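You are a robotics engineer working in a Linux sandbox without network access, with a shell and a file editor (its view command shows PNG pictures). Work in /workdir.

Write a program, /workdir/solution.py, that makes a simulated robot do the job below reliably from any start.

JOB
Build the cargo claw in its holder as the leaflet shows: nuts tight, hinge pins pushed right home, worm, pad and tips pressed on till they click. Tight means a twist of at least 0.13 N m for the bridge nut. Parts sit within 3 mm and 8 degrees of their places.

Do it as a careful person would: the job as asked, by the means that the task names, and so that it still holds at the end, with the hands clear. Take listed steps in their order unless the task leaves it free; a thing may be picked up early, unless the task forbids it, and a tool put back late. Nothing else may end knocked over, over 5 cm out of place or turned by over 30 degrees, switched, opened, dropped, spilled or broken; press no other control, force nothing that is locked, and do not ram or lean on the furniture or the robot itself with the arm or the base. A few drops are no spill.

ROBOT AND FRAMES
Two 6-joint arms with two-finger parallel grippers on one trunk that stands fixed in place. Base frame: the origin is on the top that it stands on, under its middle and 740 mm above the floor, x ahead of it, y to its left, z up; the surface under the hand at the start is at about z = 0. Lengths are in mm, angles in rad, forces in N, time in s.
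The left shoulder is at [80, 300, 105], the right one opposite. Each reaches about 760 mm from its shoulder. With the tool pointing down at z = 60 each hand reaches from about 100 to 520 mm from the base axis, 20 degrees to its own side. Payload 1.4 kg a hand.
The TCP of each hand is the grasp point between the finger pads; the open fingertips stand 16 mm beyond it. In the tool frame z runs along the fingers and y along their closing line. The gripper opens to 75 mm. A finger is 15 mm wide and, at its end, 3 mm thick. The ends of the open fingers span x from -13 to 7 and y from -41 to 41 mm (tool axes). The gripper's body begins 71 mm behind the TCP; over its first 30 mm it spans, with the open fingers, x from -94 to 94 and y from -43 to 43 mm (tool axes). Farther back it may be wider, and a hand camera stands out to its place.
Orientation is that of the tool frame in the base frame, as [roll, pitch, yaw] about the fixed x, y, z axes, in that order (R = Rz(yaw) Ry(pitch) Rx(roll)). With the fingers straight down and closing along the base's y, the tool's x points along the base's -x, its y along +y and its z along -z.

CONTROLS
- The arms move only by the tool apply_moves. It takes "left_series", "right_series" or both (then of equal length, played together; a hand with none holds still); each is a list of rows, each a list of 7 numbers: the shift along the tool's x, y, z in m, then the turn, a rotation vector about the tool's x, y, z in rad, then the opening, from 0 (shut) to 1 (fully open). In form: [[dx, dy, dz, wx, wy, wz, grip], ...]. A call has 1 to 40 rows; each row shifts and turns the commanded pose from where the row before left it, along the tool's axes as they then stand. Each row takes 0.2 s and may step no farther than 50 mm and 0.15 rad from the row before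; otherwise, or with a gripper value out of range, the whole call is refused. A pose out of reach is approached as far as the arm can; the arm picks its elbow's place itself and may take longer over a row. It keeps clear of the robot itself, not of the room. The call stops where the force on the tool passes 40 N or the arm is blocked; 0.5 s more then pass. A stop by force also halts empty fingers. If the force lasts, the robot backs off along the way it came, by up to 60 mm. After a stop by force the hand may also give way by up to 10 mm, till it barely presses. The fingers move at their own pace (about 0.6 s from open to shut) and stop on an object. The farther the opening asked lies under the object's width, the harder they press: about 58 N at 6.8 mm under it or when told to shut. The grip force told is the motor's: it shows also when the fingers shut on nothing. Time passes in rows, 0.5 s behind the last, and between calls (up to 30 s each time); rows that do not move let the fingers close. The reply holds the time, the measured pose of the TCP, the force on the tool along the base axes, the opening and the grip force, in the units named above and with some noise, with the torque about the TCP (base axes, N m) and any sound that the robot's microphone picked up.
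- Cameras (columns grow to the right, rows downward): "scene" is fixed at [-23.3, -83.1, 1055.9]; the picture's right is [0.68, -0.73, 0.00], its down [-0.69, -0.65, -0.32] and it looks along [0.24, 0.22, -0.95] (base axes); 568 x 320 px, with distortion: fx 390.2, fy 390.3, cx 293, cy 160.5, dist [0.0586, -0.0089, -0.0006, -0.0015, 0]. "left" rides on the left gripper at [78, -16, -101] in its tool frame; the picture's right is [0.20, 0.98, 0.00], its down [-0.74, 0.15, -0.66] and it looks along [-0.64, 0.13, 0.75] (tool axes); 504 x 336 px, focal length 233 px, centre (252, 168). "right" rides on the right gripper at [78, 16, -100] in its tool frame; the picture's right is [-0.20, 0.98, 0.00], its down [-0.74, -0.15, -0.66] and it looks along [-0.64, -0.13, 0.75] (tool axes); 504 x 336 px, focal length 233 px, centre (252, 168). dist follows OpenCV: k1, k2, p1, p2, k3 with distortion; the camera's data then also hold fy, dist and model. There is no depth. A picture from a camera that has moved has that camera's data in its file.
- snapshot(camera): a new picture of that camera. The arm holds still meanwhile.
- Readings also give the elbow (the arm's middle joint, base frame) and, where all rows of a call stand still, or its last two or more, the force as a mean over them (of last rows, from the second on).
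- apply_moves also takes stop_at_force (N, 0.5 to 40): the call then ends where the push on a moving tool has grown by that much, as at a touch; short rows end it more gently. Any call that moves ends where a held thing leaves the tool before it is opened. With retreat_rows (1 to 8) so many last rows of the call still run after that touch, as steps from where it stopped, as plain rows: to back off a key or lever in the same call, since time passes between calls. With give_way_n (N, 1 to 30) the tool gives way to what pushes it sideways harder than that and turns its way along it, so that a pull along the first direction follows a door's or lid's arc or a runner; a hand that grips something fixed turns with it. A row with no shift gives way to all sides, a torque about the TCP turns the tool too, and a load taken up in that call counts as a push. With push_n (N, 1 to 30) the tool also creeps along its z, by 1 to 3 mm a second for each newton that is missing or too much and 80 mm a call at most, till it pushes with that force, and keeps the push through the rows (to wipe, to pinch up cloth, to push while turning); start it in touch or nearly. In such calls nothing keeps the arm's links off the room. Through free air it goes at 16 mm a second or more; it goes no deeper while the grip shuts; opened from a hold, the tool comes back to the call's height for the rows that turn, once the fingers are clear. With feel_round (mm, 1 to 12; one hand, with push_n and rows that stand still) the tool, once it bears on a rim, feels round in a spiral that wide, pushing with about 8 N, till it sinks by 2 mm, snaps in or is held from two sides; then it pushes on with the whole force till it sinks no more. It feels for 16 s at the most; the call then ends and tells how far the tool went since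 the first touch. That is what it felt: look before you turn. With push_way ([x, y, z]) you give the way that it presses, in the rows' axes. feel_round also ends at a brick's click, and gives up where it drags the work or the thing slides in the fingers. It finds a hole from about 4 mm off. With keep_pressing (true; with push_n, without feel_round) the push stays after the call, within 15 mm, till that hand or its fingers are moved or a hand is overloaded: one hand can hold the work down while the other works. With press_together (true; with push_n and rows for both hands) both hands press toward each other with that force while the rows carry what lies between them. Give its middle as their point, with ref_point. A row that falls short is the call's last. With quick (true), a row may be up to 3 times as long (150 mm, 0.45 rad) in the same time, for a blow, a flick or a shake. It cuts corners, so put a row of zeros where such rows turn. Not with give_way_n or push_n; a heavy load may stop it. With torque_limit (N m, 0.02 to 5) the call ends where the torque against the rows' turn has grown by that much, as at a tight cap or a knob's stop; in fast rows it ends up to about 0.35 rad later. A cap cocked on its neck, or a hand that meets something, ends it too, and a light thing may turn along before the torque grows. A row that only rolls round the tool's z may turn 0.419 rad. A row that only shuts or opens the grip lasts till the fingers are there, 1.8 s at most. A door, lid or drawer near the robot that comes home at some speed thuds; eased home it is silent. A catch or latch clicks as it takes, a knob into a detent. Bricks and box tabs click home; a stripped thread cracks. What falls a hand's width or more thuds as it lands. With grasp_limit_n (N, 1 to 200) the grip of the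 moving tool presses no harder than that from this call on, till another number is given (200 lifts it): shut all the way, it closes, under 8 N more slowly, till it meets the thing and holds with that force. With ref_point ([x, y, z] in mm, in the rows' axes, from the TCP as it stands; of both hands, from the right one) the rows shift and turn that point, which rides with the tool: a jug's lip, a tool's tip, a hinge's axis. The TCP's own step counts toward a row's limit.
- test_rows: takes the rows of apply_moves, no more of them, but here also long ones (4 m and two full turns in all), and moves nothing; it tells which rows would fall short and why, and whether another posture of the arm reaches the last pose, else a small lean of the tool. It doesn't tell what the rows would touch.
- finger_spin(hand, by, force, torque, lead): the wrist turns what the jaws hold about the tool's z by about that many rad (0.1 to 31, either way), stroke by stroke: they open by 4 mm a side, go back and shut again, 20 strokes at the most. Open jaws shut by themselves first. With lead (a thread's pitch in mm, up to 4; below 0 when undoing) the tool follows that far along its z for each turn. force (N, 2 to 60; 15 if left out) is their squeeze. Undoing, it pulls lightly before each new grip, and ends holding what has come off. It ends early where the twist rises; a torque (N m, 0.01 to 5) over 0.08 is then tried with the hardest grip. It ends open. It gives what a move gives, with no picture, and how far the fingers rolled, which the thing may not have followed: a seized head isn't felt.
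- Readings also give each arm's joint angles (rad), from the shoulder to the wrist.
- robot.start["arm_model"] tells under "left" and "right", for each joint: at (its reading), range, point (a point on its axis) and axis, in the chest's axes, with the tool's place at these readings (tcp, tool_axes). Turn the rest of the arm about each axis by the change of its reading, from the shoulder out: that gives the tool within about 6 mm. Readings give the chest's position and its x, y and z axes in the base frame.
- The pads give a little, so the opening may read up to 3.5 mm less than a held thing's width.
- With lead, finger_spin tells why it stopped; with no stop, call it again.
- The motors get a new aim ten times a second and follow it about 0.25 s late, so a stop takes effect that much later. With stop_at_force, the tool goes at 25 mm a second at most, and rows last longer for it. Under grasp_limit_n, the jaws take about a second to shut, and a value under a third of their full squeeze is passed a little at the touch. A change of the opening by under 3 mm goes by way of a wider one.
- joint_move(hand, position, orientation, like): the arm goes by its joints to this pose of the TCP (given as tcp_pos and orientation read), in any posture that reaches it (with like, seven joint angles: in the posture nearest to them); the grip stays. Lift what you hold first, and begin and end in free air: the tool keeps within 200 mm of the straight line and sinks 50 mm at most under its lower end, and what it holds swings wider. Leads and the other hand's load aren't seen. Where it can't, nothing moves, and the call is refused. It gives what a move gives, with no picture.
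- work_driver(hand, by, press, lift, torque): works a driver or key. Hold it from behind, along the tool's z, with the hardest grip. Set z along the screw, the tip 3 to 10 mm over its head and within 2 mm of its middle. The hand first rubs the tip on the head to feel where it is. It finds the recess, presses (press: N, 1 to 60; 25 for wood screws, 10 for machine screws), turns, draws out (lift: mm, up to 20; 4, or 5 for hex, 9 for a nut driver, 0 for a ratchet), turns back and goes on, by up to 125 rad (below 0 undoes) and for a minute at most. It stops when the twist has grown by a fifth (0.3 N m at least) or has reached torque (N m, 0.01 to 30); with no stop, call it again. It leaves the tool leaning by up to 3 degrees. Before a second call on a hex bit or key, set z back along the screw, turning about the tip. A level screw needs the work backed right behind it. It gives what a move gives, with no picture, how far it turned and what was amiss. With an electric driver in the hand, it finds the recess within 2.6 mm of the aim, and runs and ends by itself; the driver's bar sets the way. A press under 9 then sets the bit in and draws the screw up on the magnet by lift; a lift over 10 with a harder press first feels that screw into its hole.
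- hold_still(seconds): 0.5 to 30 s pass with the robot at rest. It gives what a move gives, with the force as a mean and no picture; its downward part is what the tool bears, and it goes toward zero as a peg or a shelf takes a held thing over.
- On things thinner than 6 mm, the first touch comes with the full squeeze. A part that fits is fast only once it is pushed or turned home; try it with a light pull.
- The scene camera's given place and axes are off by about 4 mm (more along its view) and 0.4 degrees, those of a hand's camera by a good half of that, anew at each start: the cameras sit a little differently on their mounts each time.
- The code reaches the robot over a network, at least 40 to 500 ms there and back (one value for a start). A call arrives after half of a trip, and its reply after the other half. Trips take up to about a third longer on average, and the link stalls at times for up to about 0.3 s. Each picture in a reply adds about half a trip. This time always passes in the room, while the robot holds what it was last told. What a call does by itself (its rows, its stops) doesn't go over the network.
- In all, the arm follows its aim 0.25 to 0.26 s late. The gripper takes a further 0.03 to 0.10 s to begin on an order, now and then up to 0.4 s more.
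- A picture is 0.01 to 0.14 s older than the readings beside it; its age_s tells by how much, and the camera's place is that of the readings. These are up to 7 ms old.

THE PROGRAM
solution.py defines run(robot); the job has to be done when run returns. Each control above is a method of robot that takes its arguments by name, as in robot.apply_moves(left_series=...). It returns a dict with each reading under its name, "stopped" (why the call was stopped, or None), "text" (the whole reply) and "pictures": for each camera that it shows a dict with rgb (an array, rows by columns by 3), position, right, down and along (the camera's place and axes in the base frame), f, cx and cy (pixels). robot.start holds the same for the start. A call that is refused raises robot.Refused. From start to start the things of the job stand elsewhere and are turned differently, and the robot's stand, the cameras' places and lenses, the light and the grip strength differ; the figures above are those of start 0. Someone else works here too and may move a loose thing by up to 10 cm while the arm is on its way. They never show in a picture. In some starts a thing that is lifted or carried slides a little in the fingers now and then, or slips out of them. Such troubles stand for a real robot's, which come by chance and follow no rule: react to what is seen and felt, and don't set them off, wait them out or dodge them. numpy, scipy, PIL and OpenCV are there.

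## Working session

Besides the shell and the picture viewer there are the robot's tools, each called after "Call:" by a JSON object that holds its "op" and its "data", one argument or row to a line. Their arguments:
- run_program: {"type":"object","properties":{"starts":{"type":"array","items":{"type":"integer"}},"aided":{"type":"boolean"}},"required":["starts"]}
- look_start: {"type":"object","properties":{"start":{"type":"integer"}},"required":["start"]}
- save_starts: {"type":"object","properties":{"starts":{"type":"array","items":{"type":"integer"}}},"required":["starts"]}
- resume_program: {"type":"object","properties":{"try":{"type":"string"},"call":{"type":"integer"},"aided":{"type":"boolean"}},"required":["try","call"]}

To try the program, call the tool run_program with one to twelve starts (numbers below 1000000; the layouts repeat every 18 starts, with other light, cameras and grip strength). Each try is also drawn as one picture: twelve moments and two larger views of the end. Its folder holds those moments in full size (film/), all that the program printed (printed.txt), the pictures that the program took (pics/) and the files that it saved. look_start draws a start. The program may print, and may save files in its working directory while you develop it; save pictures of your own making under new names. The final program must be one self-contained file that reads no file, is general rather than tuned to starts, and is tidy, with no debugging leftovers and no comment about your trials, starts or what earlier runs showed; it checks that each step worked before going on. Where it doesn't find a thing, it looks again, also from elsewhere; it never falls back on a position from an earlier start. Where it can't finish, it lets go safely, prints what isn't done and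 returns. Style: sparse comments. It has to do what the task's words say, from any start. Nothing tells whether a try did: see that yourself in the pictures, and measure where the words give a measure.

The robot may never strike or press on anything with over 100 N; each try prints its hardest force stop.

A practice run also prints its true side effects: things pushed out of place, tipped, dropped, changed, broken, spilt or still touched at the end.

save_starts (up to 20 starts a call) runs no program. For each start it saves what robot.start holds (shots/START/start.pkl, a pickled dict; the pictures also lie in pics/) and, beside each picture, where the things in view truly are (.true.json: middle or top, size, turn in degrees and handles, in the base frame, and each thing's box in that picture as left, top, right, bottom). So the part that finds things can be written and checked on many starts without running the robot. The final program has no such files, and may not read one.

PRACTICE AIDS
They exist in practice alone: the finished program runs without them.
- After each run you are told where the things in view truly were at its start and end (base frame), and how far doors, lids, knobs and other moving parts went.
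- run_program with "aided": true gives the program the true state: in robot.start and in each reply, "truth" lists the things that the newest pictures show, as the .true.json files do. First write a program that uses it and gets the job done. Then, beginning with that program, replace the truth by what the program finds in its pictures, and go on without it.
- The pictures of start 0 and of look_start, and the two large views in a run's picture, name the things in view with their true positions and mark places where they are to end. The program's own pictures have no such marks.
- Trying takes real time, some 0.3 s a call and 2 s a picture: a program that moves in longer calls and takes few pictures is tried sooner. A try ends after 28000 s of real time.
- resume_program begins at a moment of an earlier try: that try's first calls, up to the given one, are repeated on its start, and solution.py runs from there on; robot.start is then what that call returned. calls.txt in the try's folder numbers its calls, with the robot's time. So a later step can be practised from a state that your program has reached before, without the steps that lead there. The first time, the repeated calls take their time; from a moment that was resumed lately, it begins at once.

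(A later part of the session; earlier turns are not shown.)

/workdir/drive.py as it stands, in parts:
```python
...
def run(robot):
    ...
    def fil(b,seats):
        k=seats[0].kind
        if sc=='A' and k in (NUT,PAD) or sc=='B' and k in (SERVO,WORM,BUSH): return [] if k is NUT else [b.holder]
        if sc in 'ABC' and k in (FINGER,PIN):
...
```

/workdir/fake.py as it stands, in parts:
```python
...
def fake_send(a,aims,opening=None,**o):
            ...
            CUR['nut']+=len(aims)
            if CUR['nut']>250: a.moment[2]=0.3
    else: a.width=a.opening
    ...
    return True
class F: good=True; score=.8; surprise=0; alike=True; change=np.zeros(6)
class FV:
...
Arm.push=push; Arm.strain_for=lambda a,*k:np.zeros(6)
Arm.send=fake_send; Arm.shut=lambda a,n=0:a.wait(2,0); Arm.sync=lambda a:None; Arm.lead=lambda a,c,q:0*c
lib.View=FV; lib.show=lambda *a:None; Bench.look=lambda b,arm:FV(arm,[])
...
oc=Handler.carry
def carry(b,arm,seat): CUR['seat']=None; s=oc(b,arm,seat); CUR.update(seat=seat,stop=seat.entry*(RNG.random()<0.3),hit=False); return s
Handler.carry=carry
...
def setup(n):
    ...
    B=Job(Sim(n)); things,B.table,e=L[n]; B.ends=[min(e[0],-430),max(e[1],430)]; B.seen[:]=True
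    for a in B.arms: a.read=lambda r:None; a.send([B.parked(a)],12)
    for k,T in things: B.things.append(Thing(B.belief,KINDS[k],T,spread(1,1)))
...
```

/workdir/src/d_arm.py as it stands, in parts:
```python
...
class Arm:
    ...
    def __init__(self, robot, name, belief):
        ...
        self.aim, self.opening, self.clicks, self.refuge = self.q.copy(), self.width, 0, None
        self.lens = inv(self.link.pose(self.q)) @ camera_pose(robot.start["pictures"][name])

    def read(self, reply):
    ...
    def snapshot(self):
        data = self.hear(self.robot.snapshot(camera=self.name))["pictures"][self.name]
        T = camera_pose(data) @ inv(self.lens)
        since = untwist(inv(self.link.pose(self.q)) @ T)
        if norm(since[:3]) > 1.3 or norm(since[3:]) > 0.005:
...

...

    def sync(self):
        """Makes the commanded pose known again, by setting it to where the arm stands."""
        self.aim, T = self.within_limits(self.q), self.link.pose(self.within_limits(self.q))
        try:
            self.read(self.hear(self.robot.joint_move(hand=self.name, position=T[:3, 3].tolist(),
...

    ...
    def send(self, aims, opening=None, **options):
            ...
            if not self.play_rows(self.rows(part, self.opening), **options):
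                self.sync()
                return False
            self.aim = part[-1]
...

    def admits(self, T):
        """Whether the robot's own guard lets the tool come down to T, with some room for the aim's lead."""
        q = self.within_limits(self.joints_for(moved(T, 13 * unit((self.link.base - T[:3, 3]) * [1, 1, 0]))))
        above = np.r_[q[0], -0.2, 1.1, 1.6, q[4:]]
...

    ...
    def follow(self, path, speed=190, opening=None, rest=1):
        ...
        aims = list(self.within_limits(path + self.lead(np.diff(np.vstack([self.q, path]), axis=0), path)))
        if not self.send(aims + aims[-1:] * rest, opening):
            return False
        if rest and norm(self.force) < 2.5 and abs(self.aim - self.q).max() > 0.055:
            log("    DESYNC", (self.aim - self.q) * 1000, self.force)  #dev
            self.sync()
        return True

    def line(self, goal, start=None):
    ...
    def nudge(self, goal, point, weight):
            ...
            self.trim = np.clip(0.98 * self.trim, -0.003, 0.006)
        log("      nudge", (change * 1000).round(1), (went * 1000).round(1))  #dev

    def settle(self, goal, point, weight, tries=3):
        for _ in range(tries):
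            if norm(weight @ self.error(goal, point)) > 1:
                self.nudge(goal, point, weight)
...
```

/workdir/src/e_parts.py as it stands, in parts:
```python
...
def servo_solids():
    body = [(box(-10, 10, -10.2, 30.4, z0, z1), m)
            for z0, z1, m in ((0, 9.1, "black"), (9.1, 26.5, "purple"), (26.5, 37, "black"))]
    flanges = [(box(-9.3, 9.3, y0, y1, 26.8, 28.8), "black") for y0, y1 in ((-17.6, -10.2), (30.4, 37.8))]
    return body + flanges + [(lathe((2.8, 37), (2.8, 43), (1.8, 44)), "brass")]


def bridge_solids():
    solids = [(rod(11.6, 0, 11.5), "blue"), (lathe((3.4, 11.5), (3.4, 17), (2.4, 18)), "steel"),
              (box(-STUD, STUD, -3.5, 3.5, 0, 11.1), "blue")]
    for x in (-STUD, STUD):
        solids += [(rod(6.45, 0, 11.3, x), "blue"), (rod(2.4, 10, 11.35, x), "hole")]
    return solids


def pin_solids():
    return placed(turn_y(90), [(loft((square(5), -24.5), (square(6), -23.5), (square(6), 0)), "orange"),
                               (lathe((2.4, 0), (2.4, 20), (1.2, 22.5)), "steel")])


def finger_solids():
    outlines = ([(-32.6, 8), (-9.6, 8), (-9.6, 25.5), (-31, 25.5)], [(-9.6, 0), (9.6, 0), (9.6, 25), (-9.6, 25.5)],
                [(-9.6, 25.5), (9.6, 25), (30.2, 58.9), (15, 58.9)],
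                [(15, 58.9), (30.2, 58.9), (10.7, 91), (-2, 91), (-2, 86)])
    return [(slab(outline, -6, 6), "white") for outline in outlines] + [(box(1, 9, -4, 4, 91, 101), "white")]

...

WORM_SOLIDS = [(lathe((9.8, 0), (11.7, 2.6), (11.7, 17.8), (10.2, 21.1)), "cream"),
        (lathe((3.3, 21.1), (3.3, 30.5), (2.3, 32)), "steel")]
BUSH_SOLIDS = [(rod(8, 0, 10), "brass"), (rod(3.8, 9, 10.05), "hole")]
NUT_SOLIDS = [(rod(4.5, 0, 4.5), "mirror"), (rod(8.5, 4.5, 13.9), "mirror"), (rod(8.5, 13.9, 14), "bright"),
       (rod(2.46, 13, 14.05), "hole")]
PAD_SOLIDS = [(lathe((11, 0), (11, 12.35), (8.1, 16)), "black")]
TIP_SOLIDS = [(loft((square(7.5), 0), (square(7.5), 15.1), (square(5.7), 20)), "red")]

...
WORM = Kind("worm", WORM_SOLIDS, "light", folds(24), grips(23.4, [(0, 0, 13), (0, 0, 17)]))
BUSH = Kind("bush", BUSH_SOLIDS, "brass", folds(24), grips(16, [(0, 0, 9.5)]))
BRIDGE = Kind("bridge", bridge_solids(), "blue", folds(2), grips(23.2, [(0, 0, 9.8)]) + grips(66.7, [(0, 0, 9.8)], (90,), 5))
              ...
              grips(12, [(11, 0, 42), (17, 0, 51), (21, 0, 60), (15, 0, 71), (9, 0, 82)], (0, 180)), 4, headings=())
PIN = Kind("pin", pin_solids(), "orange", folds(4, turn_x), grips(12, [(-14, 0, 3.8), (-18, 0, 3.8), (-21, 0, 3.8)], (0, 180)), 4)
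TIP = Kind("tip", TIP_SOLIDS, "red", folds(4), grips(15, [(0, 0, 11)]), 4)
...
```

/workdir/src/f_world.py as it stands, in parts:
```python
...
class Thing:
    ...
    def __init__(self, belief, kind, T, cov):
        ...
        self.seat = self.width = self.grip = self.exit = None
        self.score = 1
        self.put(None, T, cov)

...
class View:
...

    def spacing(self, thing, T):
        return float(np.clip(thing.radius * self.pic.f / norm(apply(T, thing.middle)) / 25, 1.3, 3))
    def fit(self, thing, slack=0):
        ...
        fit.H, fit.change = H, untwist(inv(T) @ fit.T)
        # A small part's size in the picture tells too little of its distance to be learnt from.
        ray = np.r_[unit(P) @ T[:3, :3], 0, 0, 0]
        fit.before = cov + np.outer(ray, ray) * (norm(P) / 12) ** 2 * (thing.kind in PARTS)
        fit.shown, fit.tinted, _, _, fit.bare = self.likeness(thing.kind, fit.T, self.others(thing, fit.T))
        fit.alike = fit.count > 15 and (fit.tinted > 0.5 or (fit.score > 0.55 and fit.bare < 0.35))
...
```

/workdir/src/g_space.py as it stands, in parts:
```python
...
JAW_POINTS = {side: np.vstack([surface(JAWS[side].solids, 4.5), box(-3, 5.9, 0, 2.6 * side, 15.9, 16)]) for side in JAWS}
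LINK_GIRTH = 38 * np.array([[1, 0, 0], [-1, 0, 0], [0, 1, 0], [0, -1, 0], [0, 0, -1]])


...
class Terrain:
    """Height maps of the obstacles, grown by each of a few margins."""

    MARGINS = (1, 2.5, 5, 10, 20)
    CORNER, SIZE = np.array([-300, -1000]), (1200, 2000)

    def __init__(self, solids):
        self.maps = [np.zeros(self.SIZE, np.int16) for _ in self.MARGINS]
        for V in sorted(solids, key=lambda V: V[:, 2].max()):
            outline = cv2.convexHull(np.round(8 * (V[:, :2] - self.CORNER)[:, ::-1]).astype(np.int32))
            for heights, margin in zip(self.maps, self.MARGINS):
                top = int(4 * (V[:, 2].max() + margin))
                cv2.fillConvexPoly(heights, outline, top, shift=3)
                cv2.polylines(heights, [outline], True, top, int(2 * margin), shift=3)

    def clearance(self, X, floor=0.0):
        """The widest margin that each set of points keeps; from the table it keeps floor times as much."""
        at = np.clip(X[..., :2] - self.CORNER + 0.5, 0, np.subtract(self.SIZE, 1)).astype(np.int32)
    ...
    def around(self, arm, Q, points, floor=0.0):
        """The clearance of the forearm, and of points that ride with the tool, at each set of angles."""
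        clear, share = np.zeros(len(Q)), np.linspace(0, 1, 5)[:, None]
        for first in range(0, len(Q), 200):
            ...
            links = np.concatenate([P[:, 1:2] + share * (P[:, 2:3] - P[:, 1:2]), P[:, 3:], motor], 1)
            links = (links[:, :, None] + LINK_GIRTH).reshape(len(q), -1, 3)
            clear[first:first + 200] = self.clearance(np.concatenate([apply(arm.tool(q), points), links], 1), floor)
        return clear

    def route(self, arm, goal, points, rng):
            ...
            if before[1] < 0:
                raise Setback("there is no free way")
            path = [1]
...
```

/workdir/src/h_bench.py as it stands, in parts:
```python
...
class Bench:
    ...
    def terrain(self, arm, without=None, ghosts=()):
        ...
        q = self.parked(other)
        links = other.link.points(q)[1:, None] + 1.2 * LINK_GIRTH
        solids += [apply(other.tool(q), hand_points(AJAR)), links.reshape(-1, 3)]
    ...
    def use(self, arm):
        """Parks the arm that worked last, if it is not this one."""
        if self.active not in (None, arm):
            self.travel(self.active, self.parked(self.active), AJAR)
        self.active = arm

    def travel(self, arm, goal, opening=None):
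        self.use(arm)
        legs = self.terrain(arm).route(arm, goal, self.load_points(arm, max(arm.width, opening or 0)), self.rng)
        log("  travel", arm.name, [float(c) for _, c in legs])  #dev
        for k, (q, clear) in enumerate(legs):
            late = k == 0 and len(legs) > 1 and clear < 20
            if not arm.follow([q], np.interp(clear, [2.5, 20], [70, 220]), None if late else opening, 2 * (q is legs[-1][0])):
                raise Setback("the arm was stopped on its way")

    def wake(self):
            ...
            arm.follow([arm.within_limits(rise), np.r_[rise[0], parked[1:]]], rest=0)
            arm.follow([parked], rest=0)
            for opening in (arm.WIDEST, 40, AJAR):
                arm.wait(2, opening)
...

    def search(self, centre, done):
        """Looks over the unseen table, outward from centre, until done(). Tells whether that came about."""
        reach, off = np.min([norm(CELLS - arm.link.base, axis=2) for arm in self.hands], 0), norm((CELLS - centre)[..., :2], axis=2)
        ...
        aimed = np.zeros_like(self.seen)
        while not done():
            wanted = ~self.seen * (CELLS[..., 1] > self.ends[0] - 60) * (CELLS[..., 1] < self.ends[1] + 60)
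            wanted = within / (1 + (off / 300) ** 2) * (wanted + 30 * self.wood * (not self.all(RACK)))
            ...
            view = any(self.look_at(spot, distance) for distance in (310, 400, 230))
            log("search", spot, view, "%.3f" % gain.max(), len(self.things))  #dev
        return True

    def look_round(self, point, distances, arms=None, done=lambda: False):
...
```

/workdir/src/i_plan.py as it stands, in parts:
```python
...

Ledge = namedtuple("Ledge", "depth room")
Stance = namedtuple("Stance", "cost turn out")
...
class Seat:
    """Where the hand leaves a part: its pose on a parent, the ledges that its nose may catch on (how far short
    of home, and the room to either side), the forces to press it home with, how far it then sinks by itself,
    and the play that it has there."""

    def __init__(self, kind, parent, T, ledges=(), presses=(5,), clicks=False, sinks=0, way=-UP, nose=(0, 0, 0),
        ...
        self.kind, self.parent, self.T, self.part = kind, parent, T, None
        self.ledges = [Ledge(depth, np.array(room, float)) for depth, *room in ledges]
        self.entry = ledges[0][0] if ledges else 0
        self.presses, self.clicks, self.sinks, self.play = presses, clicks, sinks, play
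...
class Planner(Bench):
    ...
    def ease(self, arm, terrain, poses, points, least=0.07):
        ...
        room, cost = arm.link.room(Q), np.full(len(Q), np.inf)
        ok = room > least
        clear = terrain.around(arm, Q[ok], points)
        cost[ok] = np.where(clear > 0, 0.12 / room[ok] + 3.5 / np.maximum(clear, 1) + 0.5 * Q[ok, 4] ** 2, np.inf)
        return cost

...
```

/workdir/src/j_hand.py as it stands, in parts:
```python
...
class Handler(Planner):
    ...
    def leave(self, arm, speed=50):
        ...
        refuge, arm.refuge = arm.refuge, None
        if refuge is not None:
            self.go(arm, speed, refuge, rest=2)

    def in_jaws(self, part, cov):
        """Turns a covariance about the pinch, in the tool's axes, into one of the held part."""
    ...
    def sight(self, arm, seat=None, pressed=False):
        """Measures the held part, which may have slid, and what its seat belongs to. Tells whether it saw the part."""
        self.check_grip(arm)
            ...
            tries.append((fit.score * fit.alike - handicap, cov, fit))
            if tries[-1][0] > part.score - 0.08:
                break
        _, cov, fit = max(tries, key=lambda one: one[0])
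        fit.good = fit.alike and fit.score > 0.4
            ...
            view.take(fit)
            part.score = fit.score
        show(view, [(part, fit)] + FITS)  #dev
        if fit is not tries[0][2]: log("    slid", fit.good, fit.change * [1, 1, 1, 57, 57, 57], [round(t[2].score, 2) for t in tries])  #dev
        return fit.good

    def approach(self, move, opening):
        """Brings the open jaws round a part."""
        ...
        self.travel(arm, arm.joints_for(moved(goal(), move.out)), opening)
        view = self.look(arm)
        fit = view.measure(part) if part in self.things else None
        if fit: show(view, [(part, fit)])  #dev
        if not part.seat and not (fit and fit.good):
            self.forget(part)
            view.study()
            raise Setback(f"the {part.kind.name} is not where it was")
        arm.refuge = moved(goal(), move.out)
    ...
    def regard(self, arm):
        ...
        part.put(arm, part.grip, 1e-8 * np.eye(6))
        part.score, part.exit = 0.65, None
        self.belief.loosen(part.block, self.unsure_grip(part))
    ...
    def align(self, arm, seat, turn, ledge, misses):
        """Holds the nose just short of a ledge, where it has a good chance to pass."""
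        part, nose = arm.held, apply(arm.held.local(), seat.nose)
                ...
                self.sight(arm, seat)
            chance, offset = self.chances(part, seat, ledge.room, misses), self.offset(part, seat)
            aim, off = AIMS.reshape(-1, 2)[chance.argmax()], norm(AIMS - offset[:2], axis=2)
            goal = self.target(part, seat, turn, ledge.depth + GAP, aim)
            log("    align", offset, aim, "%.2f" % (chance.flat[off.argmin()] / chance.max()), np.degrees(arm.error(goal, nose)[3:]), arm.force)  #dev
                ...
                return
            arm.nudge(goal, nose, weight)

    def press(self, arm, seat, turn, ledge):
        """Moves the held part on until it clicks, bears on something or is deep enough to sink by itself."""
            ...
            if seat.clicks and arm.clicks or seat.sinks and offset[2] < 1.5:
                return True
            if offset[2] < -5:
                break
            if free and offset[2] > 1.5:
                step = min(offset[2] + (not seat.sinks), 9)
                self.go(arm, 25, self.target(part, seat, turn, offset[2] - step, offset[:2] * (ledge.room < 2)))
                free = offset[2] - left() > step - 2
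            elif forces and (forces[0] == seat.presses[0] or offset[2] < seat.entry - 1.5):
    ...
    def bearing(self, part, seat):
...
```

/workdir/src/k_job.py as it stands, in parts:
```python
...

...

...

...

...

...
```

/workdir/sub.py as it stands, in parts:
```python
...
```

```bash
cd /workdir; cat > ed1.py <<'E'
from sub import sub
f='src/e_parts.py'
sub(f,'''    body = [(box(-10, 10, -10.2, 30.4, z0, z1), m)
            for z0, z1, m in ((0, 9.1, "black"), (9.1, 26.5, "purple"), (26.5, 37, "black"))]
    flanges = [(box(-9.3, 9.3, y0, y1, 26.8, 28.8), "black") for y0, y1 in ((-17.6, -10.2), (30.4, 37.8))]
    return body + flanges + [(lathe((2.8, 37), (2.8, 43), (1.8, 44)), "brass")]''',
'''    body = [(box(-9.8, 9.8, -10.1, 30.3, z0, z1), m)
            for z0, z1, m in ((0, 9.25, "black"), (9.25, 26.15, "purple"), (26.15, 37.2, "black"))]
    flanges = [(box(-8.7, 8.7, y0, y1, 26.45, 29), "black") for y0, y1 in ((-17.35, -10.1), (30.3, 37.55))]
    return body + flanges + [(lathe((2.7, 37.2), (2.7, 43), (1.7, 44)), "brass")]''')
sub(f,'''    solids = [(rod(11.6, 0, 11.5), "blue"), (lathe((3.4, 11.5), (3.4, 17), (2.4, 18)), "steel"),
              (box(-STUD, STUD, -3.5, 3.5, 0, 11.1), "blue")]
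    for x in (-STUD, STUD):
        solids += [(rod(6.45, 0, 11.3, x), "blue"), (rod(2.4, 10, 11.35, x), "hole")]''',
'''    solids = [(rod(11.5, 0, 11.65), "blue"), (lathe((3.5, 11.65), (3.5, 17), (2.5, 18)), "steel"),
              (box(-STUD, STUD, -3.35, 3.35, 0, 11.2), "blue")]
    for x in (-STUD, STUD):
        solids += [(rod(6.35, 0, 11.45, x), "blue"), (rod(2.4, 10, 11.5, x), "hole")]''')
sub(f,'''    return placed(turn_y(90), [(loft((square(5), -24.5), (square(6), -23.5), (square(6), 0)), "orange"),
                               (lathe((2.4, 0), (2.4, 20), (1.2, 22.5)), "steel")])''',
'''    rims = [(4.2 + 1.5 * np.sin(a), 1.5 * np.sin(a) + 0.02, 1.5 - 1.5 * np.cos(a)) for a in rad(np.linspace(0, 90, 5))]
    head = loft(*[(rect(-half, half, -half, half, r), z) for half, r, inset in rims for z in (inset - 24, -inset)])
    return placed(turn_y(90), [(head, "orange"), (lathe((2.1, 0), (2.1, 22), (1.1, 23.2)), "steel")])''')
sub(f,'''    outlines = ([(-32.6, 8), (-9.6, 8), (-9.6, 25.5), (-31, 25.5)], [(-9.6, 0), (9.6, 0), (9.6, 25), (-9.6, 25.5)],
                [(-9.6, 25.5), (9.6, 25), (30.2, 58.9), (15, 58.9)],
                [(15, 58.9), (30.2, 58.9), (10.7, 91), (-2, 91), (-2, 86)])
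    return [(slab(outline, -6, 6), "white") for outline in outlines] + [(box(1, 9, -4, 4, 91, 101), "white")]''',
'''    outlines = ([(-32.6, 8), (-9.6, 8), (-9.6, 24.9), (-30.6, 24.9)], [(-9.6, 0), (9.6, 0), (9.6, 24.9), (-9.6, 24.9)],
                [(-9.6, 24.9), (9.6, 24.9), (29.6, 58.3), (15.6, 58.3)],
                [(15.6, 58.3), (29.6, 58.3), (11.3, 91), (-2, 91), (-2, 88)])
    return [(slab(outline, -6.1, 6.1), "white") for outline in outlines] + [(box(0.8, 9, -4, 4, 91, 101), "white")]''')
sub(f,'''WORM_SOLIDS = [(lathe((9.8, 0), (11.7, 2.6), (11.7, 17.8), (10.2, 21.1)), "cream"),
        (lathe((3.3, 21.1), (3.3, 30.5), (2.3, 32)), "steel")]
BUSH_SOLIDS = [(rod(8, 0, 10), "brass"), (rod(3.8, 9, 10.05), "hole")]
NUT_SOLIDS = [(rod(4.5, 0, 4.5), "mirror"), (rod(8.5, 4.5, 13.9), "mirror"), (rod(8.5, 13.9, 14), "bright"),
       (rod(2.46, 13, 14.05), "hole")]
PAD_SOLIDS = [(lathe((11, 0), (11, 12.35), (8.1, 16)), "black")]
TIP_SOLIDS = [(loft((square(7.5), 0), (square(7.5), 15.1), (square(5.7), 20)), "red")]''',
'''WORM_SOLIDS = [(lathe((9.6, 0), (11.7, 4.2), (11.7, 17.8), (9.75, 21.4)), "cream"),
               (lathe((3.35, 21.4), (3.35, 30.5), (2.3, 32)), "steel")]
BUSH_SOLIDS = [(rod(7.65, 0, 10), "brass"), (rod(4.1, -0.05, 10.05), "hole")]
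NUT_SOLIDS = [(rod(4.5, 0, 4.5), "mirror"), (rod(8.45, 4.5, 13.9), "mirror"), (rod(8.45, 13.9, 14), "bright"),
              (rod(2.46, -0.05, 14.05), "hole")]
PAD_SOLIDS = [(lathe((10.8, 0), (11.05, 12.7), (8, 16)), "black")]
TIP_SOLIDS = [(loft((square(7.35), 0), (square(7.55), 16.3), (square(6.1), 20)), "red")]''')
sub(f,'grips(16, [(0, 0, 9.5)])','grips(15.6, [(0, 0, 9.5)])')
sub(f,'grips(12, [(-14, 0, 3.8), (-18, 0, 3.8), (-21, 0, 3.8)], (0, 180))','grips(11.8, [(x, 0, 3.8) for x in (-14, -18, -21)], (0, 180))')

f='src/f_world.py'
sub(f,'''        # A small part's size in the picture tells too little of its distance to be learnt from.
        ray = np.r_[unit(P) @ T[:3, :3], 0, 0, 0]
        fit.before = cov + np.outer(ray, ray) * (norm(P) / 12) ** 2 * (thing.kind in PARTS)
''','''        fit.before = cov + self.haze(thing, T) * (thing.kind in PARTS)
''')
sub(f,'''    def spacing(self, thing, T):''','''    def haze(self, part, T):
        """Covariance for what one picture hardly tells of a small part: its distance, and its tilt toward the camera."""
        P, A, cov = apply(T, part.middle), adjoint(shift(*part.middle)), np.zeros((6, 6))
        along = np.outer(*[unit(P) @ T[:3, :3]] * 2)
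        cov[:3, :3], cov[3:, 3:] = along * (norm(P) / 12) ** 2, (np.eye(3) - along) * (2.5 * norm(P) / self.pic.f / part.radius) ** 2
        return A @ cov @ A.T

    def spacing(self, thing, T):''')
sub(f,"        self.score = 1\n","        self.score, self.shown = 1, 0\n")

f='src/d_arm.py'
sub(f,'''        self.lens = inv(self.link.pose(self.q)) @ camera_pose(robot.start["pictures"][name])
''','''        self.lens = None
''')
sub(f,'''        T = camera_pose(data) @ inv(self.lens)
''','''        if self.lens is None:
            self.lens = inv(self.link.pose(self.q)) @ camera_pose(data)
        T = camera_pose(data) @ inv(self.lens)
''')
sub(f,'''    def sync(self):
        """Makes the commanded pose known again, by setting it to where the arm stands."""
        self.aim, T = self.within_limits(self.q), self.link.pose(self.within_limits(self.q))
''','''    def sync(self, q):
        """Sets the commanded pose outright; rows only step from it, and a stop of either arm changes it."""
        self.aim, T = self.within_limits(q), self.link.pose(self.within_limits(q))
''')
sub(f,'''                self.sync()
                return False''','''                self.sync(self.q)
                return False''')
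sub(f,'''        if not self.send(aims + aims[-1:] * rest, opening):
            return False
        if rest and norm(self.force) < 2.5 and abs(self.aim - self.q).max() > 0.055:
            log("    DESYNC", (self.aim - self.q) * 1000, self.force)  #dev
            self.sync()
        return True
''','''        return self.send(aims + aims[-1:] * rest, opening)
''')
sub(f,'13 * unit(','20 * unit(')
sub(f,'''        log("      nudge", (change * 1000).round(1), (went * 1000).round(1))  #dev
''','''        log("      nudge", (change * 1000).round(1), (went * 1000).round(1))  #dev
        if free and norm(self.force) < 3 and abs(change - went)[:3].max() > 0.013:
            log("    DESYNC")  #dev
            self.sync(self.q)
''')

f='src/g_space.py'
sub(f,'''LINK_GIRTH = 38 * np.array([[1, 0, 0], [-1, 0, 0], [0, 1, 0], [0, -1, 0], [0, 0, -1]])
''','''GIRTH = 38
''')
sub(f,'''    """Height maps of the obstacles, grown by each of a few margins."""

    MARGINS = (1, 2.5, 5, 10, 20)
''','''    """Height maps of the obstacles, grown by each of a few margins for the hand and for the arm's links."""

    MARGINS, LINK_MARGINS = (1, 2.5, 5, 10, 20), (5, 20)
''')
sub(f,'''        self.maps = [np.zeros(self.SIZE, np.int16) for _ in self.MARGINS]
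''','''        widths = [*self.MARGINS, *np.add(self.LINK_MARGINS, GIRTH)]
        self.maps = {width: np.zeros(self.SIZE, np.int16) for width in widths}
''')
sub(f,'''            for heights, margin in zip(self.maps, self.MARGINS):
                top = int(4 * (V[:, 2].max() + margin))
                cv2.fillConvexPoly(heights, outline, top, shift=3)
                cv2.polylines(heights, [outline], True, top, int(2 * margin), shift=3)

    def clearance(self, X, floor=0.0):
        """The widest margin that each set of points keeps; from the table it keeps floor times as much."""''',
'''            for width, heights in self.maps.items():
                top = int(4 * (V[:, 2].max() + width))
                cv2.fillConvexPoly(heights, outline, top, shift=3)
                cv2.polylines(heights, [outline], True, top, int(2 * width), shift=3)

    def clearance(self, X, margins, girth, floor):
        """The widest margin that each set of balls keeps; from the table it keeps floor times as much."""''')
sub(f,'''        for heights, margin in zip(self.maps, self.MARGINS):
            open_ = open_[(z[open_] > np.maximum(heights.ravel()[cell[open_]], 4 * max(1.5, floor * margin))).all(1)]
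''','''        for margin in margins:
            heights = np.maximum(self.maps[girth + margin].ravel()[cell[open_]], 4 * (girth + max(1.5, floor * margin)))
            open_ = open_[(z[open_] > heights).all(1)]
''')
sub(f,'np.linspace(0, 1, 5)[:, None]','np.linspace(0, 1, 9)[:, None]')
sub(f,'''            links = (links[:, :, None] + LINK_GIRTH).reshape(len(q), -1, 3)
            clear[first:first + 200] = self.clearance(np.concatenate([apply(arm.tool(q), points), links], 1), floor)
''','''            clear[first:first + 200] = np.minimum(self.clearance(apply(arm.tool(q), points), self.MARGINS, 0, floor),
                                                  self.clearance(links, self.LINK_MARGINS, GIRTH, floor))
''')

f='src/h_bench.py'
sub(f,'other.link.points(q)[1:, None] + 1.2 * LINK_GIRTH','other.link.points(q)[1:, None] + rod(45, -45, 0)[::3]')
sub(f,'''        if self.active not in (None, arm):
            self.travel(self.active, self.parked(self.active), AJAR)
        self.active = arm
''','''        if self.active not in (None, arm):
            self.travel(self.active, self.parked(self.active), AJAR)
        if arm not in (None, self.active):
            arm.sync(arm.q)
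        self.active = arm
''')
sub(f,'''        legs = self.terrain(arm).route(arm, goal, self.load_points(arm, max(arm.width, opening or 0)), self.rng)
''','''        terrain, points = self.terrain(arm), self.load_points(arm, max(arm.width, opening or 0))
        legs = terrain.route(arm, goal, points, self.rng)
        if not legs:
            # The hand may stand closer to something than a route is allowed to come.
            back = arm.line(moved(arm.tool(), 20 * unit(UP - arm.tool()[:3, 2])))
            if arm.link.room(back).min() > -0.03 and terrain.around(arm, arm.q[None], points)[0] < 5:
                arm.follow(back, 35)
            legs = terrain.route(arm, goal, points, self.rng)
        if not legs:
            raise Setback("there is no free way")
''')
sub(f,'''None if late else opening, 2 * (q is legs[-1][0])):
                raise Setback("the arm was stopped on its way")
''','''None if late else opening, 0):
                raise Setback("the arm was stopped on its way")
        arm.sync(arm.aim)
''')
sub(f,'''            arm.follow([parked], rest=0)
            for opening''','''            arm.follow([parked], rest=4)
            for opening''')
sub('src/g_space.py','''                raise Setback("there is no free way")''','''                return []''')

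f='src/i_plan.py'
sub(f,'Ledge = namedtuple("Ledge", "depth room")','Ledge = namedtuple("Ledge", "depth room centre")')
sub(f,'''    """Where the hand leaves a part: its pose on a parent, the ledges that its nose may catch on (how far short
    of home, and the room to either side), the forces to press it home with, how far it then sinks by itself,
    and the play that it has there."""''','''    """Where the hand leaves a part: its pose on a parent, the ledges that it may catch on (how far short of home,
    the room to either side and the middle of that room), the forces to press it home with, how far it then sinks
    by itself, and the play that it has there. The gate is the first narrow ledge."""''')
sub(f,'''        self.ledges = [Ledge(depth, np.array(room, float)) for depth, *room in ledges]
''','''        self.ledges = [Ledge(depth, np.array([x, y], float), np.r_[centre or 0, 0]) for depth, x, y, *centre in ledges]
        self.gate = next((ledge for ledge in self.ledges if ledge.room.min() < 2), None)
''')
sub(f,'''        ok = room > least
        clear = terrain.around(arm, Q[ok], points)
        cost[ok] = np.where(clear > 0, 0.12 / room[ok] + 3.5 / np.maximum(clear, 1) + 0.5 * Q[ok, 4] ** 2, np.inf)
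''','''        tilt = np.degrees(np.arccos(np.clip(-poses[:, 2, 2], -1, 1)))
        ok = (room > least) & (tilt < 68)
        clear, awkward = terrain.around(arm, Q[ok], points), 0.5 * Q[ok, 4] ** 2 + np.maximum(tilt[ok] - 46, 0) / 5
        cost[ok] = np.where(clear > 0, 0.12 / room[ok] + 3.5 / np.maximum(clear, 1) + awkward, np.inf)
''')

f='src/j_hand.py'
sub(f,'''        if refuge is not None:
            self.go(arm, speed, refuge, rest=2)
''','''        if refuge is not None:
            reachable = arm.link.room(arm.line(refuge)).min() > -0.03
            self.go(arm, speed, refuge if reachable else arm.tool() @ shift(z=-25), rest=2)
''')
sub(f,'''        """Measures the held part, which may have slid, and what its seat belongs to. Tells whether it saw the part."""''',
'''        """Measures the held part, which may have slid, and what its seat belongs to. False if the part is amiss."""''')
sub(f,'''            if tries[-1][0] > part.score - 0.08:
                break
''','''            hidden = tries[0][2].shown < 0.65 * part.shown
            if hidden or tries[-1][0] > part.score - 0.08:
                break
''')
sub(f,'''            part.score = fit.score
''','''            part.score, part.shown = fit.score, part.shown or fit.shown
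''')
sub(f,'''        return fit.good

    def approach''','''        if hidden: log("    hidden %.2f %.2f" % (fit.shown, part.shown))  #dev
        return fit.good or hidden

    def approach''')
sub(f,'''        view = self.look(arm)
        fit = view.measure(part) if part in self.things else None
''','''        doubt = part.seat.play / 12 if part.seat else lying(part.kind, part.pose(), 1, 1.5)
        self.belief.loosen(part.block, doubt)
        view = self.look(arm)
        fit = view.measure(part, surprise=8) if part in self.things else None
''')
sub(f,'''        fit = view.measure(part)
        show(view, [(part, fit)])  #dev
        if not fit.good and not part.seat:
            raise Setback(f"the {part.kind.name} was lost from sight")
        arm.settle(goal(), PINCH, leeway(UP, 1.7, 1.5, 2, 6 if part.kind.round else 2.5))
''','''        self.belief.loosen(part.block, doubt / 4)
        fit = view.measure(part, surprise=9)
        show(view, [(part, fit)])  #dev
        if not fit.good and not part.seat:
            raise Setback(f"the {part.kind.name} was lost from sight")
        weight = leeway(UP, 1.7, 1.5, 2, 6 if part.kind.round else 2.5)
        arm.settle(goal(), PINCH, weight, 4)
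        if norm(weight @ arm.error(goal(), PINCH)) > 3:
            raise Setback(f"the jaws did not get round the {part.kind.name}")
''')
sub(f,"part.score, part.exit = 0.65, None","part.score, part.shown, part.exit = 0.65, 0, None")
sub(f,'''        """Holds the nose just short of a ledge, where it has a good chance to pass."""''','''        """Holds the nose just short of a ledge, where it has a good chance to pass. False if it stays far off."""''')
sub(f,'''            chance, offset = self.chances(part, seat, ledge.room, misses), self.offset(part, seat)
            aim, off = AIMS.reshape(-1, 2)[chance.argmax()], norm(AIMS - offset[:2], axis=2)
''','''            chance, offset = self.chances(part, seat, ledge.room, [miss - ledge.centre for miss in misses]), self.offset(part, seat)
            aim, off = AIMS.reshape(-1, 2)[chance.argmax()] + ledge.centre, norm(AIMS + ledge.centre - offset[:2], axis=2)
''')
sub(f,'''                return
            arm.nudge(goal, nose, weight)
''','''                return True
            arm.nudge(goal, nose, weight)
        return norm(self.offset(part, seat)[:2] - aim) < 4
''')
sub(f,'''offset[2] - step, offset[:2] * (ledge.room < 2)))''','''offset[2] - step, aside))''')
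sub(f,'''                step = min(offset[2] + (not seat.sinks), 9)
''','''                step = min(offset[2] + (not seat.sinks), 9)
                centre = next((ahead.centre for ahead in seat.ledges if ahead.depth < offset[2]), 0)
                aside = np.where((ledge.room < 2) & (offset[2] < ledge.depth), offset[:2], centre)
''')
sub(f,'offset[2] < seat.entry - 1.5):','offset[2] < seat.gate.depth - 1.5):')
sub(f,'''        """Works out which ledge has stopped the nose, and learns from that. Returns None if it passed them all."""
        H, accounts, room = self.offset_change(part, seat), [], np.array([5.0, 5.0])
        for ledge in [*seat.ledges, None]:
            mean, sd = np.array([0, 0, ledge.depth if ledge else -seat.sinks]), np.r_[np.hypot(room / 2, 0.35), 0.5]
            doubt, gap = H @ self.belief.P @ H.T + np.diag(sd ** 2), mean - self.offset(part, seat)
            accounts.append((gap @ np.linalg.solve(doubt, gap) + np.log(np.linalg.det(doubt)), ledge, mean, sd))
            room = np.minimum(room, ledge.room if ledge else 0)
        _, ledge, mean, sd = min(accounts, key=lambda account: account[0])
''','''        """Works out which ledge has stopped the nose, and learns from that. Returns None if it passed them all."""
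        H, accounts, room = self.offset_change(part, seat), [], np.array([5.0, 5.0])
        for ledge in [*seat.ledges, None]:
            mean, sd = np.array([0, 0, ledge.depth if ledge else -seat.sinks]), np.r_[np.hypot(room / 2, 0.35), 0.5]
            doubt, gap = H @ self.belief.P @ H.T + np.diag(sd ** 2), mean - self.offset(part, seat)
            accounts.append((gap @ np.linalg.solve(doubt, gap) + np.log(np.linalg.det(doubt)), ledge, mean, sd))
            room = np.minimum(room, ledge.room + abs(ledge.centre) if ledge else 0)
        misfit, ledge, mean, sd = min(accounts, key=lambda account: account[0])
        sd *= max(1, misfit / 20)
''')
sub(f,'''            ledge, misses = seat.ledges[0], []
            self.go(arm, 35, arm.refuge, self.target(part, seat, turn, seat.entry + GAP + 0.5), rest=2)
            for _ in range(7):
                self.align(arm, seat, turn, ledge, misses)
''','''            ledge, misses, start = seat.gate, [], arm.refuge
            if ledge is not seat.ledges[0]:
                start = self.target(part, seat, turn, seat.entry + GAP + 2, ledge.centre)
                self.go(arm, 35, start)
                arm.settle(start, apply(part.local(), seat.nose), leeway(seat.way(), 1.2, 3, 2, 2))
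            self.go(arm, 35, start, self.target(part, seat, turn, ledge.depth + GAP + 0.5, ledge.centre), rest=2)
            for _ in range(6):
                if not self.align(arm, seat, turn, ledge, misses):
                    break
''')
sub(f,'Ledge(offset[2], np.array([3.0, 3.0])))','Ledge(offset[2], np.array([3.0, 3.0]), np.zeros(2)))')
sub(f,'''            self.go(arm, 30, arm.refuge, rest=2)
''','''            self.go(arm, 30, arm.refuge, rest=0)
            arm.sync(arm.aim)
''')

f='src/k_job.py'
sub(f,"[(22, 4, 0.7), (5.9, 1, 3)], (3,), play=play)","ledges, (3,), play=play)")
sub(f,'''        fingers = self.fill(''','''        ledges = [(45.5, 3.5, 4, 1.2), (28.5, 3, 3, 1.2), (22, 3, 0.7, 1.2), (5.9, 1, 3)]
        fingers = self.fill(''')
sub(f,"[(22.5, 1.4, 1.2), (15.6, 3, 3)]","[(23.2, 1.4, 1.2), (16.3, 3, 3)]")
sub(f,"nose=(22.5, 0, 0)","nose=(23.2, 0, 0)")
sub(f,"shift(5, 0, 91), [(10, 1, 1)]","shift(4.9, 0, 89.8), [(11.2, 1, 1)]")
sub(f,"shift(z=21.1), [(10.9, 1.3, 1.3)]","shift(z=21.4), [(10.6, 1.3, 1.3)]")
sub(f,"shift(z=11.5), [(6.5, 1.3, 1.3)]","shift(z=11.65), [(6.35, 1.3, 1.3)]")
E
python ed1.py; grep -n "lens" src/*.py | cut -c1-140
```

```text
src/d_arm.py:161:        self.lens = None
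src/d_arm.py:199:    def lens_pose(self):
src/d_arm.py:200:        return self.lens @ twist(self.belief.x[self.mount])
src/d_arm.py:214:        C = T @ self.lens_pose()
src/d_arm.py:230:        if self.lens is None:
src/d_arm.py:231:            self.lens = inv(self.link.pose(self.q)) @ camera_pose(data)
src/d_arm.py:232:        T = camera_pose(data) @ inv(self.lens)
src/f_world.py:54:        T = inv(self.arm.lens_pose())
src/f_world.py:125:        T, H = inv(self.arm.lens_pose()), np.zeros((6, len(self.belief.x)))
src/h_bench.py:126:            spot = apply(arm.lens, distance * unit([0, -0.2, 1]))
src/h_bench.py:131:            for q, eye in zip(Q[keep], poses[keep] @ arm.lens):
src/j_hand.py:43:        ray = np.r_[unit(PINCH - part.parent.lens[:3, 3]) * [1.2, 0, 1.2], 0, 0, 0]
```

```bash
cd /workdir; cat > ed2.py <<'E'
from sub import sub
import re
f='src/k_job.py'
s=open(f).read()
a=s.index('    def stroke(self'); b=s.index('    def build_drive')
s=s[:a]+'''    def stroke(self, arm, poses, free):
        """Turns a gripped nut through tool poses, after so many free steps one by one until it is tight.
        Returns the number of steps made."""
        reached = int(np.clip(free, 0, len(poses) - 1))
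        if reached and not arm.sweep(poses[:reached + 1], -2.5 * UP, PINCH):
            return int(np.argmin([norm(rotvec(arm.tool()[:3, :3].T @ T[:3, :3])) for T in poses]))
        while reached < len(poses) - 1 and arm.moment[2] < TIGHT and arm.width > NUT.widths[0] - 4:
            reached += 1
            arm.sweep(poses[reached:reached + 1], -2.5 * UP, PINCH)
            log("  twisted", reached, arm.moment)  #dev
        return reached

    def tighten(self, nut):
        """Screws a nut down, stroke by stroke, until the twist shows it to be tight."""
        move, turns = self.widest_sweep(nut)
        arm, opening = move.arm, move.width + 10
        log("TIGHTEN %.0f" % self.robot.clock, arm.name, "lean %.0f" % angle(move.hold[:3, 2], -UP), STROKE * len(turns))  #dev
        self.approach(move, opening)
        for count in range(3600 // (STROKE * len(turns))):
            left = nut.origin[2, 3] - NUT_HOME
            free = (left - 0.1) / PITCH * 360 / STROKE
            arm.shut(30 if free > len(turns) else 200)
            if abs(arm.width - move.width + 1) > 3:
                raise Setback("the jaws missed the nut")
            reached = self.stroke(arm, nut.pose() @ turns @ move.hold, free)
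            tight = arm.moment[2] > TIGHT
            log("  stroke %.0f" % self.robot.clock, "%.2f" % left, reached, arm.moment, arm.force, arm.width, arm.squeeze, tell(self, nut))  #dev
            nut.origin = moved(nut.origin, -UP * min(PITCH * STROKE * reached / 360, left))
            if tight:
                arm.relax()
            arm.wait(2, opening)
            if tight:
                arm.refuge = moved(arm.tool(), move.out)
                self.leave(arm)
                view = View(arm, self.things)  #dev
                log("  tight", tell(self, nut))  #dev
                if left > 1.5:
                    raise Setback("the nut binds before it is down")
                return
            arm.sweep(nut.pose() @ turns[reached::-1] @ move.hold, 0 * UP, PINCH)
            if count % 4 == 0:
                self.gauge(View(arm, self.things))
            arm.settle(nut.pose() @ move.hold, PINCH, leeway(UP, 1.8, 1.6, 3, 8), 2)
        raise Setback("the nut does not get tight")

'''+s[b:]
s=s.replace('NUT_HOME, PITCH, TIGHT, STROKE = 88.3, 0.8, 0.22, 8','NUT_HOME, PITCH, TIGHT, STROKE = 88.2, 0.8, 0.25, 8')
s=s.replace('''        for _ in range(2):
            if not self.search(self.holder.centre() if self.lost is None else self.lost, enough):
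                self.seen[:] = False
''','''        if not enough():
            self.seen[:] = False
            self.search(self.holder.centre() if self.lost is None else self.lost, enough, 12)
''')
open(f,'w').write(s)
f='src/h_bench.py'
sub(f,'def search(self, centre, done):','def search(self, centre, done, looks=40):')
sub(f,'''        """Looks over the unseen table, outward from centre, until done(). Tells whether that came about."""''','''        """Looks over the unseen table, outward from centre, until done()."""''')
sub(f,'''        while not done():
''','''        while looks and not done():
''')
sub(f,'''                return False
            spot''','''                return
            spot''')
sub(f,'''len(self.things))  #dev
        return True
''','''len(self.things))  #dev
            looks -= view
''')
E
python ed2.py; cat > drive.py <<'E'
import sys; sys.path.insert(0,'/workdir')
from lib import *
import traceback,resource
CAP=2150
class Cap(Exception): pass
def run(robot):
    n=int(re.findall(r'start(\d+)',os.getcwd())[0])
    robot=Spy(robot); b=Job(robot); pickle.dump(robot.start,open('start.pkl','wb')); spy_views(b)
    fill,send,attempt=Job.fill,Arm.send,Job.attempt
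    def snd(a,*k,**o):
        if robot.clock>CAP: raise Cap()
        return send(a,*k,**o)
    def att(b,step,tries):
        try: return attempt(b,step,min(tries,4))
        except Setback as e:
            log('FAILED',e)
            if tries==6: raise
    def fil(b,seats):
        seats=[s for s in seats if s.parent is not None]
        if not seats: return [None]
        try: return fill(b,seats)
        except Setback as e:
            log('FAILED',seats[0].kind.name,e); return [s.part for s in seats if s.part or len(seats)==1]
    def find(b,kind,old=Job.find):
        if getattr(b,'gone',{}).get(kind.name,0)>=1 and not b.loose(kind): raise Setback('gone')
        if getattr(b,'gone',{}).get(kind.name,0)>=1: return
        try: old(b,kind)
        finally:
            if len(b.all(kind))<kind.count: b.gone={**getattr(b,'gone',{}),kind.name:1}
    Job.fill,Arm.send,Job.attempt,Job.find=fil,snd,att,find
    try:
        b.wake(); b.attempt(b.survey,2); dump(b)
        log('SURVEY',robot.clock,[a.name for a in b.hands],b.ends,{k.name:len(b.all(k)) for k in PARTS if len(b.all(k))!=k.count},truth_error(b,[t for r in RECORD for t in r['truth'] or []])[:0])
        b.build_drive()
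        b.build_fingers()
        b.finish()
    except Cap: log('CAPPED')
    except Exception: log('CRASH',traceback.format_exc()[-900:])
    log('END',robot.clock,len(RECORD),'cpu %.0f'%time.process_time(),'rss',resource.getrusage(0).ru_maxrss//1000)
    pickle.dump(RECORD,open('rec.pkl','wb')); dump(b,'end.pkl')
E
python - <<'E'
from sub import sub
sub('fake.py',"Arm.sync=lambda a:None","Arm.sync=lambda a,q:None")
sub('fake.py',"class F: good=True;","class F: shown=1; good=True;")
sub('fake.py',"    for a in B.arms: a.read=lambda r:None;","    for a in B.arms: a.lens=inv(a.link.pose(a.q))@camera_pose(B.robot.start['pictures'][a.name]); a.read=lambda r:None;")
sub('fake.py',"CUR['nut']>250","CUR['nut']>290")
sub('fake.py',"stop=seat.entry*(RNG","stop=(seat.gate.depth if seat.gate else 0)*(RNG")
E
export OMP_NUM_THREADS=1; (python fake.py 0,15 > f0.txt 2>&1 &) ; python fake.py 1,11 > f13.txt 2>&1; sleep 15; cut -c1-110 f0.txt f13.txt | grep -v -E "^  costs"| awk '!/MOVE/ || $5>5'
```

```text
===== 0
MOVE 4 servo left 6.5 [155.  46.  22.] -> [324. 127.  27.] lean 25 [ 0.  10.1 38.8] [ 0.    0.   21.92]
TIGHTEN 209 left lean 5 224
TIGHTEN 385 left lean 5 216
  relay [7.5 7.6 inf 9.5 inf inf inf inf]
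MOVE 602 finger left 7.5 [389. 432.  60.] -> [125.   5.   0.] lean 0 [15.  0. 71.] [ 0.    0.   45.09]
  relay [7.3 inf inf 6.3 5.1 5.  5.1 6.5]
  relay [inf inf inf inf inf inf]
  relay [7.7 7.4 7.5 7.5 inf inf inf inf]
MOVE 822 pin left 7.4 [227. 319.   6.] -> [185. -75.   6.] lean 20 [-14.    0.    3.8] [ 0.    0.   17.74]
  relay [inf inf inf]
  relay [ 9.5  8.5 10.3  9.7]
MOVE 898 pin left 8.5 [150. 360.   6.] -> [185. -75.   6.] lean 30 [-14.    0.    3.8] [ 0.    0.   17.85]
  relay [7.8 8.2 9.5 9.4 9.6 inf]
MOVE 979 pin left 7.8 [137. 206.   6.] -> [125.   5.   6.] lean 5 [-14.    0.    3.8] [ 0.    0.   17.35]
MOVE 1064 pin left 5.4 [218. 473.   6.] -> [283. 104.  64.] lean 35 [-18.    0.    3.8] [ 0.    0.   18.91]
clock 1252.3000000000004 cpu 147.63133358955383 rss 193.868
===== 15
MOVE 4 servo right 6.9 [ 407. -208.   22.] -> [326. -69.  27.] lean 25 [ 0.  10.1 38.8] [ 0.    0.   21.92]
TIGHTEN 189 right lean 5 224
TIGHTEN 365 right lean 5 216
  relay [7.7 6.6 6.8 9.5 inf 9.4 inf inf inf inf]
MOVE 573 finger right 6.6 [429. 184.  60.] -> [125.   5.   0.] lean 45 [11.  0. 42.] [-26.62 -10.75  69.31]
  relay [inf 6.3 5.1 5.  5.1 7.2]
  relay [inf]
  relay [inf]
  relay [15.7  inf  inf 13.6 14.7 14.7]
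MOVE 783 pin left 13.6 [168. 250.   6.] -> [125. 105.   6.] lean 35 [-14.    0.    3.8] [ 0.    0.   17.82]
MOVE 825 pin right 5.9 [125. 105.   6.] -> [367. -46.  64.] lean 5 [-18.    0.    3.8] [ 0.    0.   17.18]
MOVE 868 pin left 11.7 [146. 192.   6.] -> [284. -92.  64.] lean 30 [-21.    0.    3.8] [ 0.   0.  18.8]
  relay []
  relay []
  relay []
  relay []
  relay []
  relay []
  relay []
  relay []
SETBACK 992 the tip cannot be reached
  relay []
  relay []
  relay []
  relay []
  relay []
  relay []
  relay []
  relay []
SETBACK 992 the tip cannot be reached
  relay []
  relay []
  relay []
  relay []
  relay []
  relay []
  relay []
  relay []
SETBACK 992 the tip cannot be reached
  relay []
  relay []
  relay []
  relay []
  relay []
  relay []
  relay []
  relay []
SETBACK 992 the tip cannot be reached
  relay []
  relay []
  relay []
  relay []
  relay []
  relay []
  relay []
  relay []
SETBACK 992 the tip cannot be reached
  relay []
  relay []
  relay []
  relay []
  relay []
  relay []
  relay []
  relay []
SETBACK 992 the tip cannot be reached
Traceback (most recent call last):
  File "/workdir/fake.py", line 61, in <module>
    try: B.build_drive(); B.build_fingers(); B.finish()
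                          ~~~~~~~~~~~~~~~^^
  File "/workdir/src/k_job.py", line 170, in build_fingers
    self.fill([Seat(TIP, finger, shift(4.9, 0, 89.8), [(11.2, 1, 1)], SNAP, True) for finger in fingers])
    ~~~~~~~~~^^^^^^^^^^^^^^^^^^^^^^^^^^^^^^^^^^^^^^^^^^^^^^^^^^^^^^^^^^^^^^^^^^^^^^^^^^^^^^^^^^^^^^^^^^^^
  File "/workdir/src/k_job.py", line 82, in fill
    self.attempt(lambda: self.fill_one(seats), 6)
    ~~~~~~~~~~~~^^^^^^^^^^^^^^^^^^^^^^^^^^^^^^^^^
  File "/workdir/src/k_job.py", line 63, in attempt
    raise Setback(trouble)
lib.Setback: the tip cannot be reached

clock 992.3000000000017 cpu 176.90733766555786 rss 193.868
===== 1
MOVE 5 servo right 6.5 [ 104. -522.   22.] -> [ 326. -369.   27.] lean 25 [ 0.  10.1 38.8] [ 0.    0.   21.92]
TIGHTEN 218 right lean 5 224
TIGHTEN 396 right lean 5 224
  relay [14.4  inf  inf  inf  8.   inf  7.7  6.1  6.   6.   7.8]
MOVE 606 finger left 6.0 [410. -63.  61.] -> [125.   5.   0.] lean 25 [11.  0. 42.] [ 0.    0.   75.81]
  relay [7.8 inf inf inf inf 8.4 inf 8.7 6.5 6.4 6.4 7.9]
MOVE 680 finger left 6.4 [ 387. -116.   61.] -> [125.   5.   0.] lean 35 [11.  0. 42.] [ 0.   0.  76.1]
  relay [inf inf inf inf inf inf inf inf inf inf inf inf]
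  relay [inf inf inf inf inf inf inf inf inf inf inf inf]
  relay [inf inf inf inf inf inf inf inf inf inf inf inf]
  relay [inf inf inf inf inf inf inf inf inf inf inf inf]
  relay [inf inf inf inf inf inf inf inf inf inf inf inf]
  relay [inf inf inf inf inf inf inf inf inf inf inf inf]
  relay [inf inf inf inf inf inf inf inf inf inf inf inf]
  relay [inf inf inf inf inf inf inf inf inf inf inf]
SETBACK 828 the pin cannot be reached
  relay [inf inf inf inf inf inf inf inf inf inf inf inf]
  relay [inf inf inf inf inf inf inf inf inf inf inf inf]
  relay [inf inf inf inf inf inf inf inf inf inf inf inf]
  relay [inf inf inf inf inf inf inf inf inf inf inf inf]
  relay [inf inf inf inf inf inf inf inf inf inf inf inf]
  relay [inf inf inf inf inf inf inf inf inf inf inf inf]
  relay [inf inf inf inf inf inf inf inf inf inf inf inf]
  relay [inf inf inf inf inf inf inf inf inf inf inf]
SETBACK 828 the pin cannot be reached
  relay [inf inf inf inf inf inf inf inf inf inf inf inf]
  relay [inf inf inf inf inf inf inf inf inf inf inf inf]
  relay [inf inf inf inf inf inf inf inf inf inf inf inf]
  relay [inf inf inf inf inf inf inf inf inf inf inf inf]
  relay [inf inf inf inf inf inf inf inf inf inf inf inf]
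  relay [inf inf inf inf inf inf inf inf inf inf inf inf]
  relay [inf inf inf inf inf inf inf inf inf inf inf inf]
  relay [inf inf inf inf inf inf inf inf inf inf inf]
SETBACK 828 the pin cannot be reached
  relay [inf inf inf inf inf inf inf inf inf inf inf inf]
  relay [inf inf inf inf inf inf inf inf inf inf inf inf]
  relay [inf inf inf inf inf inf inf inf inf inf inf inf]
  relay [inf inf inf inf inf inf inf inf inf inf inf inf]
  relay [inf inf inf inf inf inf inf inf inf inf inf inf]
  relay [inf inf inf inf inf inf inf inf inf inf inf inf]
  relay [inf inf inf inf inf inf inf inf inf inf inf inf]
  relay [inf inf inf inf inf inf inf inf inf inf inf]
SETBACK 828 the pin cannot be reached
  relay [inf inf inf inf inf inf inf inf inf inf inf inf]
  relay [inf inf inf inf inf inf inf inf inf inf inf inf]
  relay [inf inf inf inf inf inf inf inf inf inf inf inf]
  relay [inf inf inf inf inf inf inf inf inf inf inf inf]
  relay [inf inf inf inf inf inf inf inf inf inf inf inf]
  relay [inf inf inf inf inf inf inf inf inf inf inf inf]
  relay [inf inf inf inf inf inf inf inf inf inf inf inf]
  relay [inf inf inf inf inf inf inf inf inf inf inf]
SETBACK 828 the pin cannot be reached
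  relay [inf inf inf inf inf inf inf inf inf inf inf inf]
  relay [inf inf inf inf inf inf inf inf inf inf inf inf]
  relay [inf inf inf inf inf inf inf inf inf inf inf inf]
  relay [inf inf inf inf inf inf inf inf inf inf inf inf]
  relay [inf inf inf inf inf inf inf inf inf inf inf inf]
  relay [inf inf inf inf inf inf inf inf inf inf inf inf]
  relay [inf inf inf inf inf inf inf inf inf inf inf inf]
  relay [inf inf inf inf inf inf inf inf inf inf inf]
SETBACK 828 the pin cannot be reached
s(); B.finish()
                          ~~~~~~~~~~~~~~~^^
  File "/workdir/src/k_job.py", line 168, in build_fingers
    self.fill([Seat(PIN, holder, clevis @ shift(HINGE[0], -12.9, HINGE[2]) @ turn_z(90), [(23.2, 1.4, 1.2), (1
    ~~~~~~~~~^^^^^^^^^^^^^^^^^^^^^^^^^^^^^^^^^^^^^^^^^^^^^^^^^^^^^^^^^^^^^^^^^^^^^^^^^^^^^^^^^^^^^^^^^^^^^^^^^
                    (5, 10, 15), way=(1, 0, 0), nose=(23.2, 0, 0), turns=rolls, play=spread(0.4, [3, 2, 2])) f
                    ^^^^^^^^^^^^^^^^^^^^^^^^^^^^^^^^^^^^^^^^^^^^^^^^^^^^^^^^^^^^^^^^^^^^^^^^^^^^^^^^^^^^^^^^^^
  File "/workdir/src/k_job.py", line 82, in fill
    self.attempt(lambda: self.fill_one(seats), 6)
    ~~~~~~~~~~~~^^^^^^^^^^^^^^^^^^^^^^^^^^^^^^^^^
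  File "/workdir/src/k_job.py", line 63, in attempt
    raise Setback(trouble)
lib.Setback: the pin cannot be reached

clock 828.2000000000019 cpu 244.1403408050537 rss 183.144
===== 11
MOVE 4 servo left 6.4 [ 177. -167.   22.] -> [326. -67.  27.] lean 45 [ 0.  5. 34.] [ 0.    0.   27.06]
TIGHTEN 210 right lean 5 224
TIGHTEN 386 right lean 5 216
  relay [8.3 8.5 9.2 8.8 8.1 inf 7.6 inf inf inf inf]
MOVE 596 finger left 7.6 [379. 155.  60.] -> [125. -75.   0.] lean 15 [11.  0. 42.] [ 0.    0.   75.19]
  relay [7.  8.6 5.6 6.4 6.3 6.1]
MOVE 678 finger left 5.6 [379. 213.  60.] -> [125. -75.   0.] lean 25 [17.  0. 51.] [ 0.    0.   66.72]
MOVE 825 pin right 5.6 [220. 113.   6.] -> [367. -44.  64.] lean 0 [-21.    0.    3.8] [ 0.   0.  16.9]
clock 1126.6000000000022 cpu 109.11660480499268 rss 183.144
```

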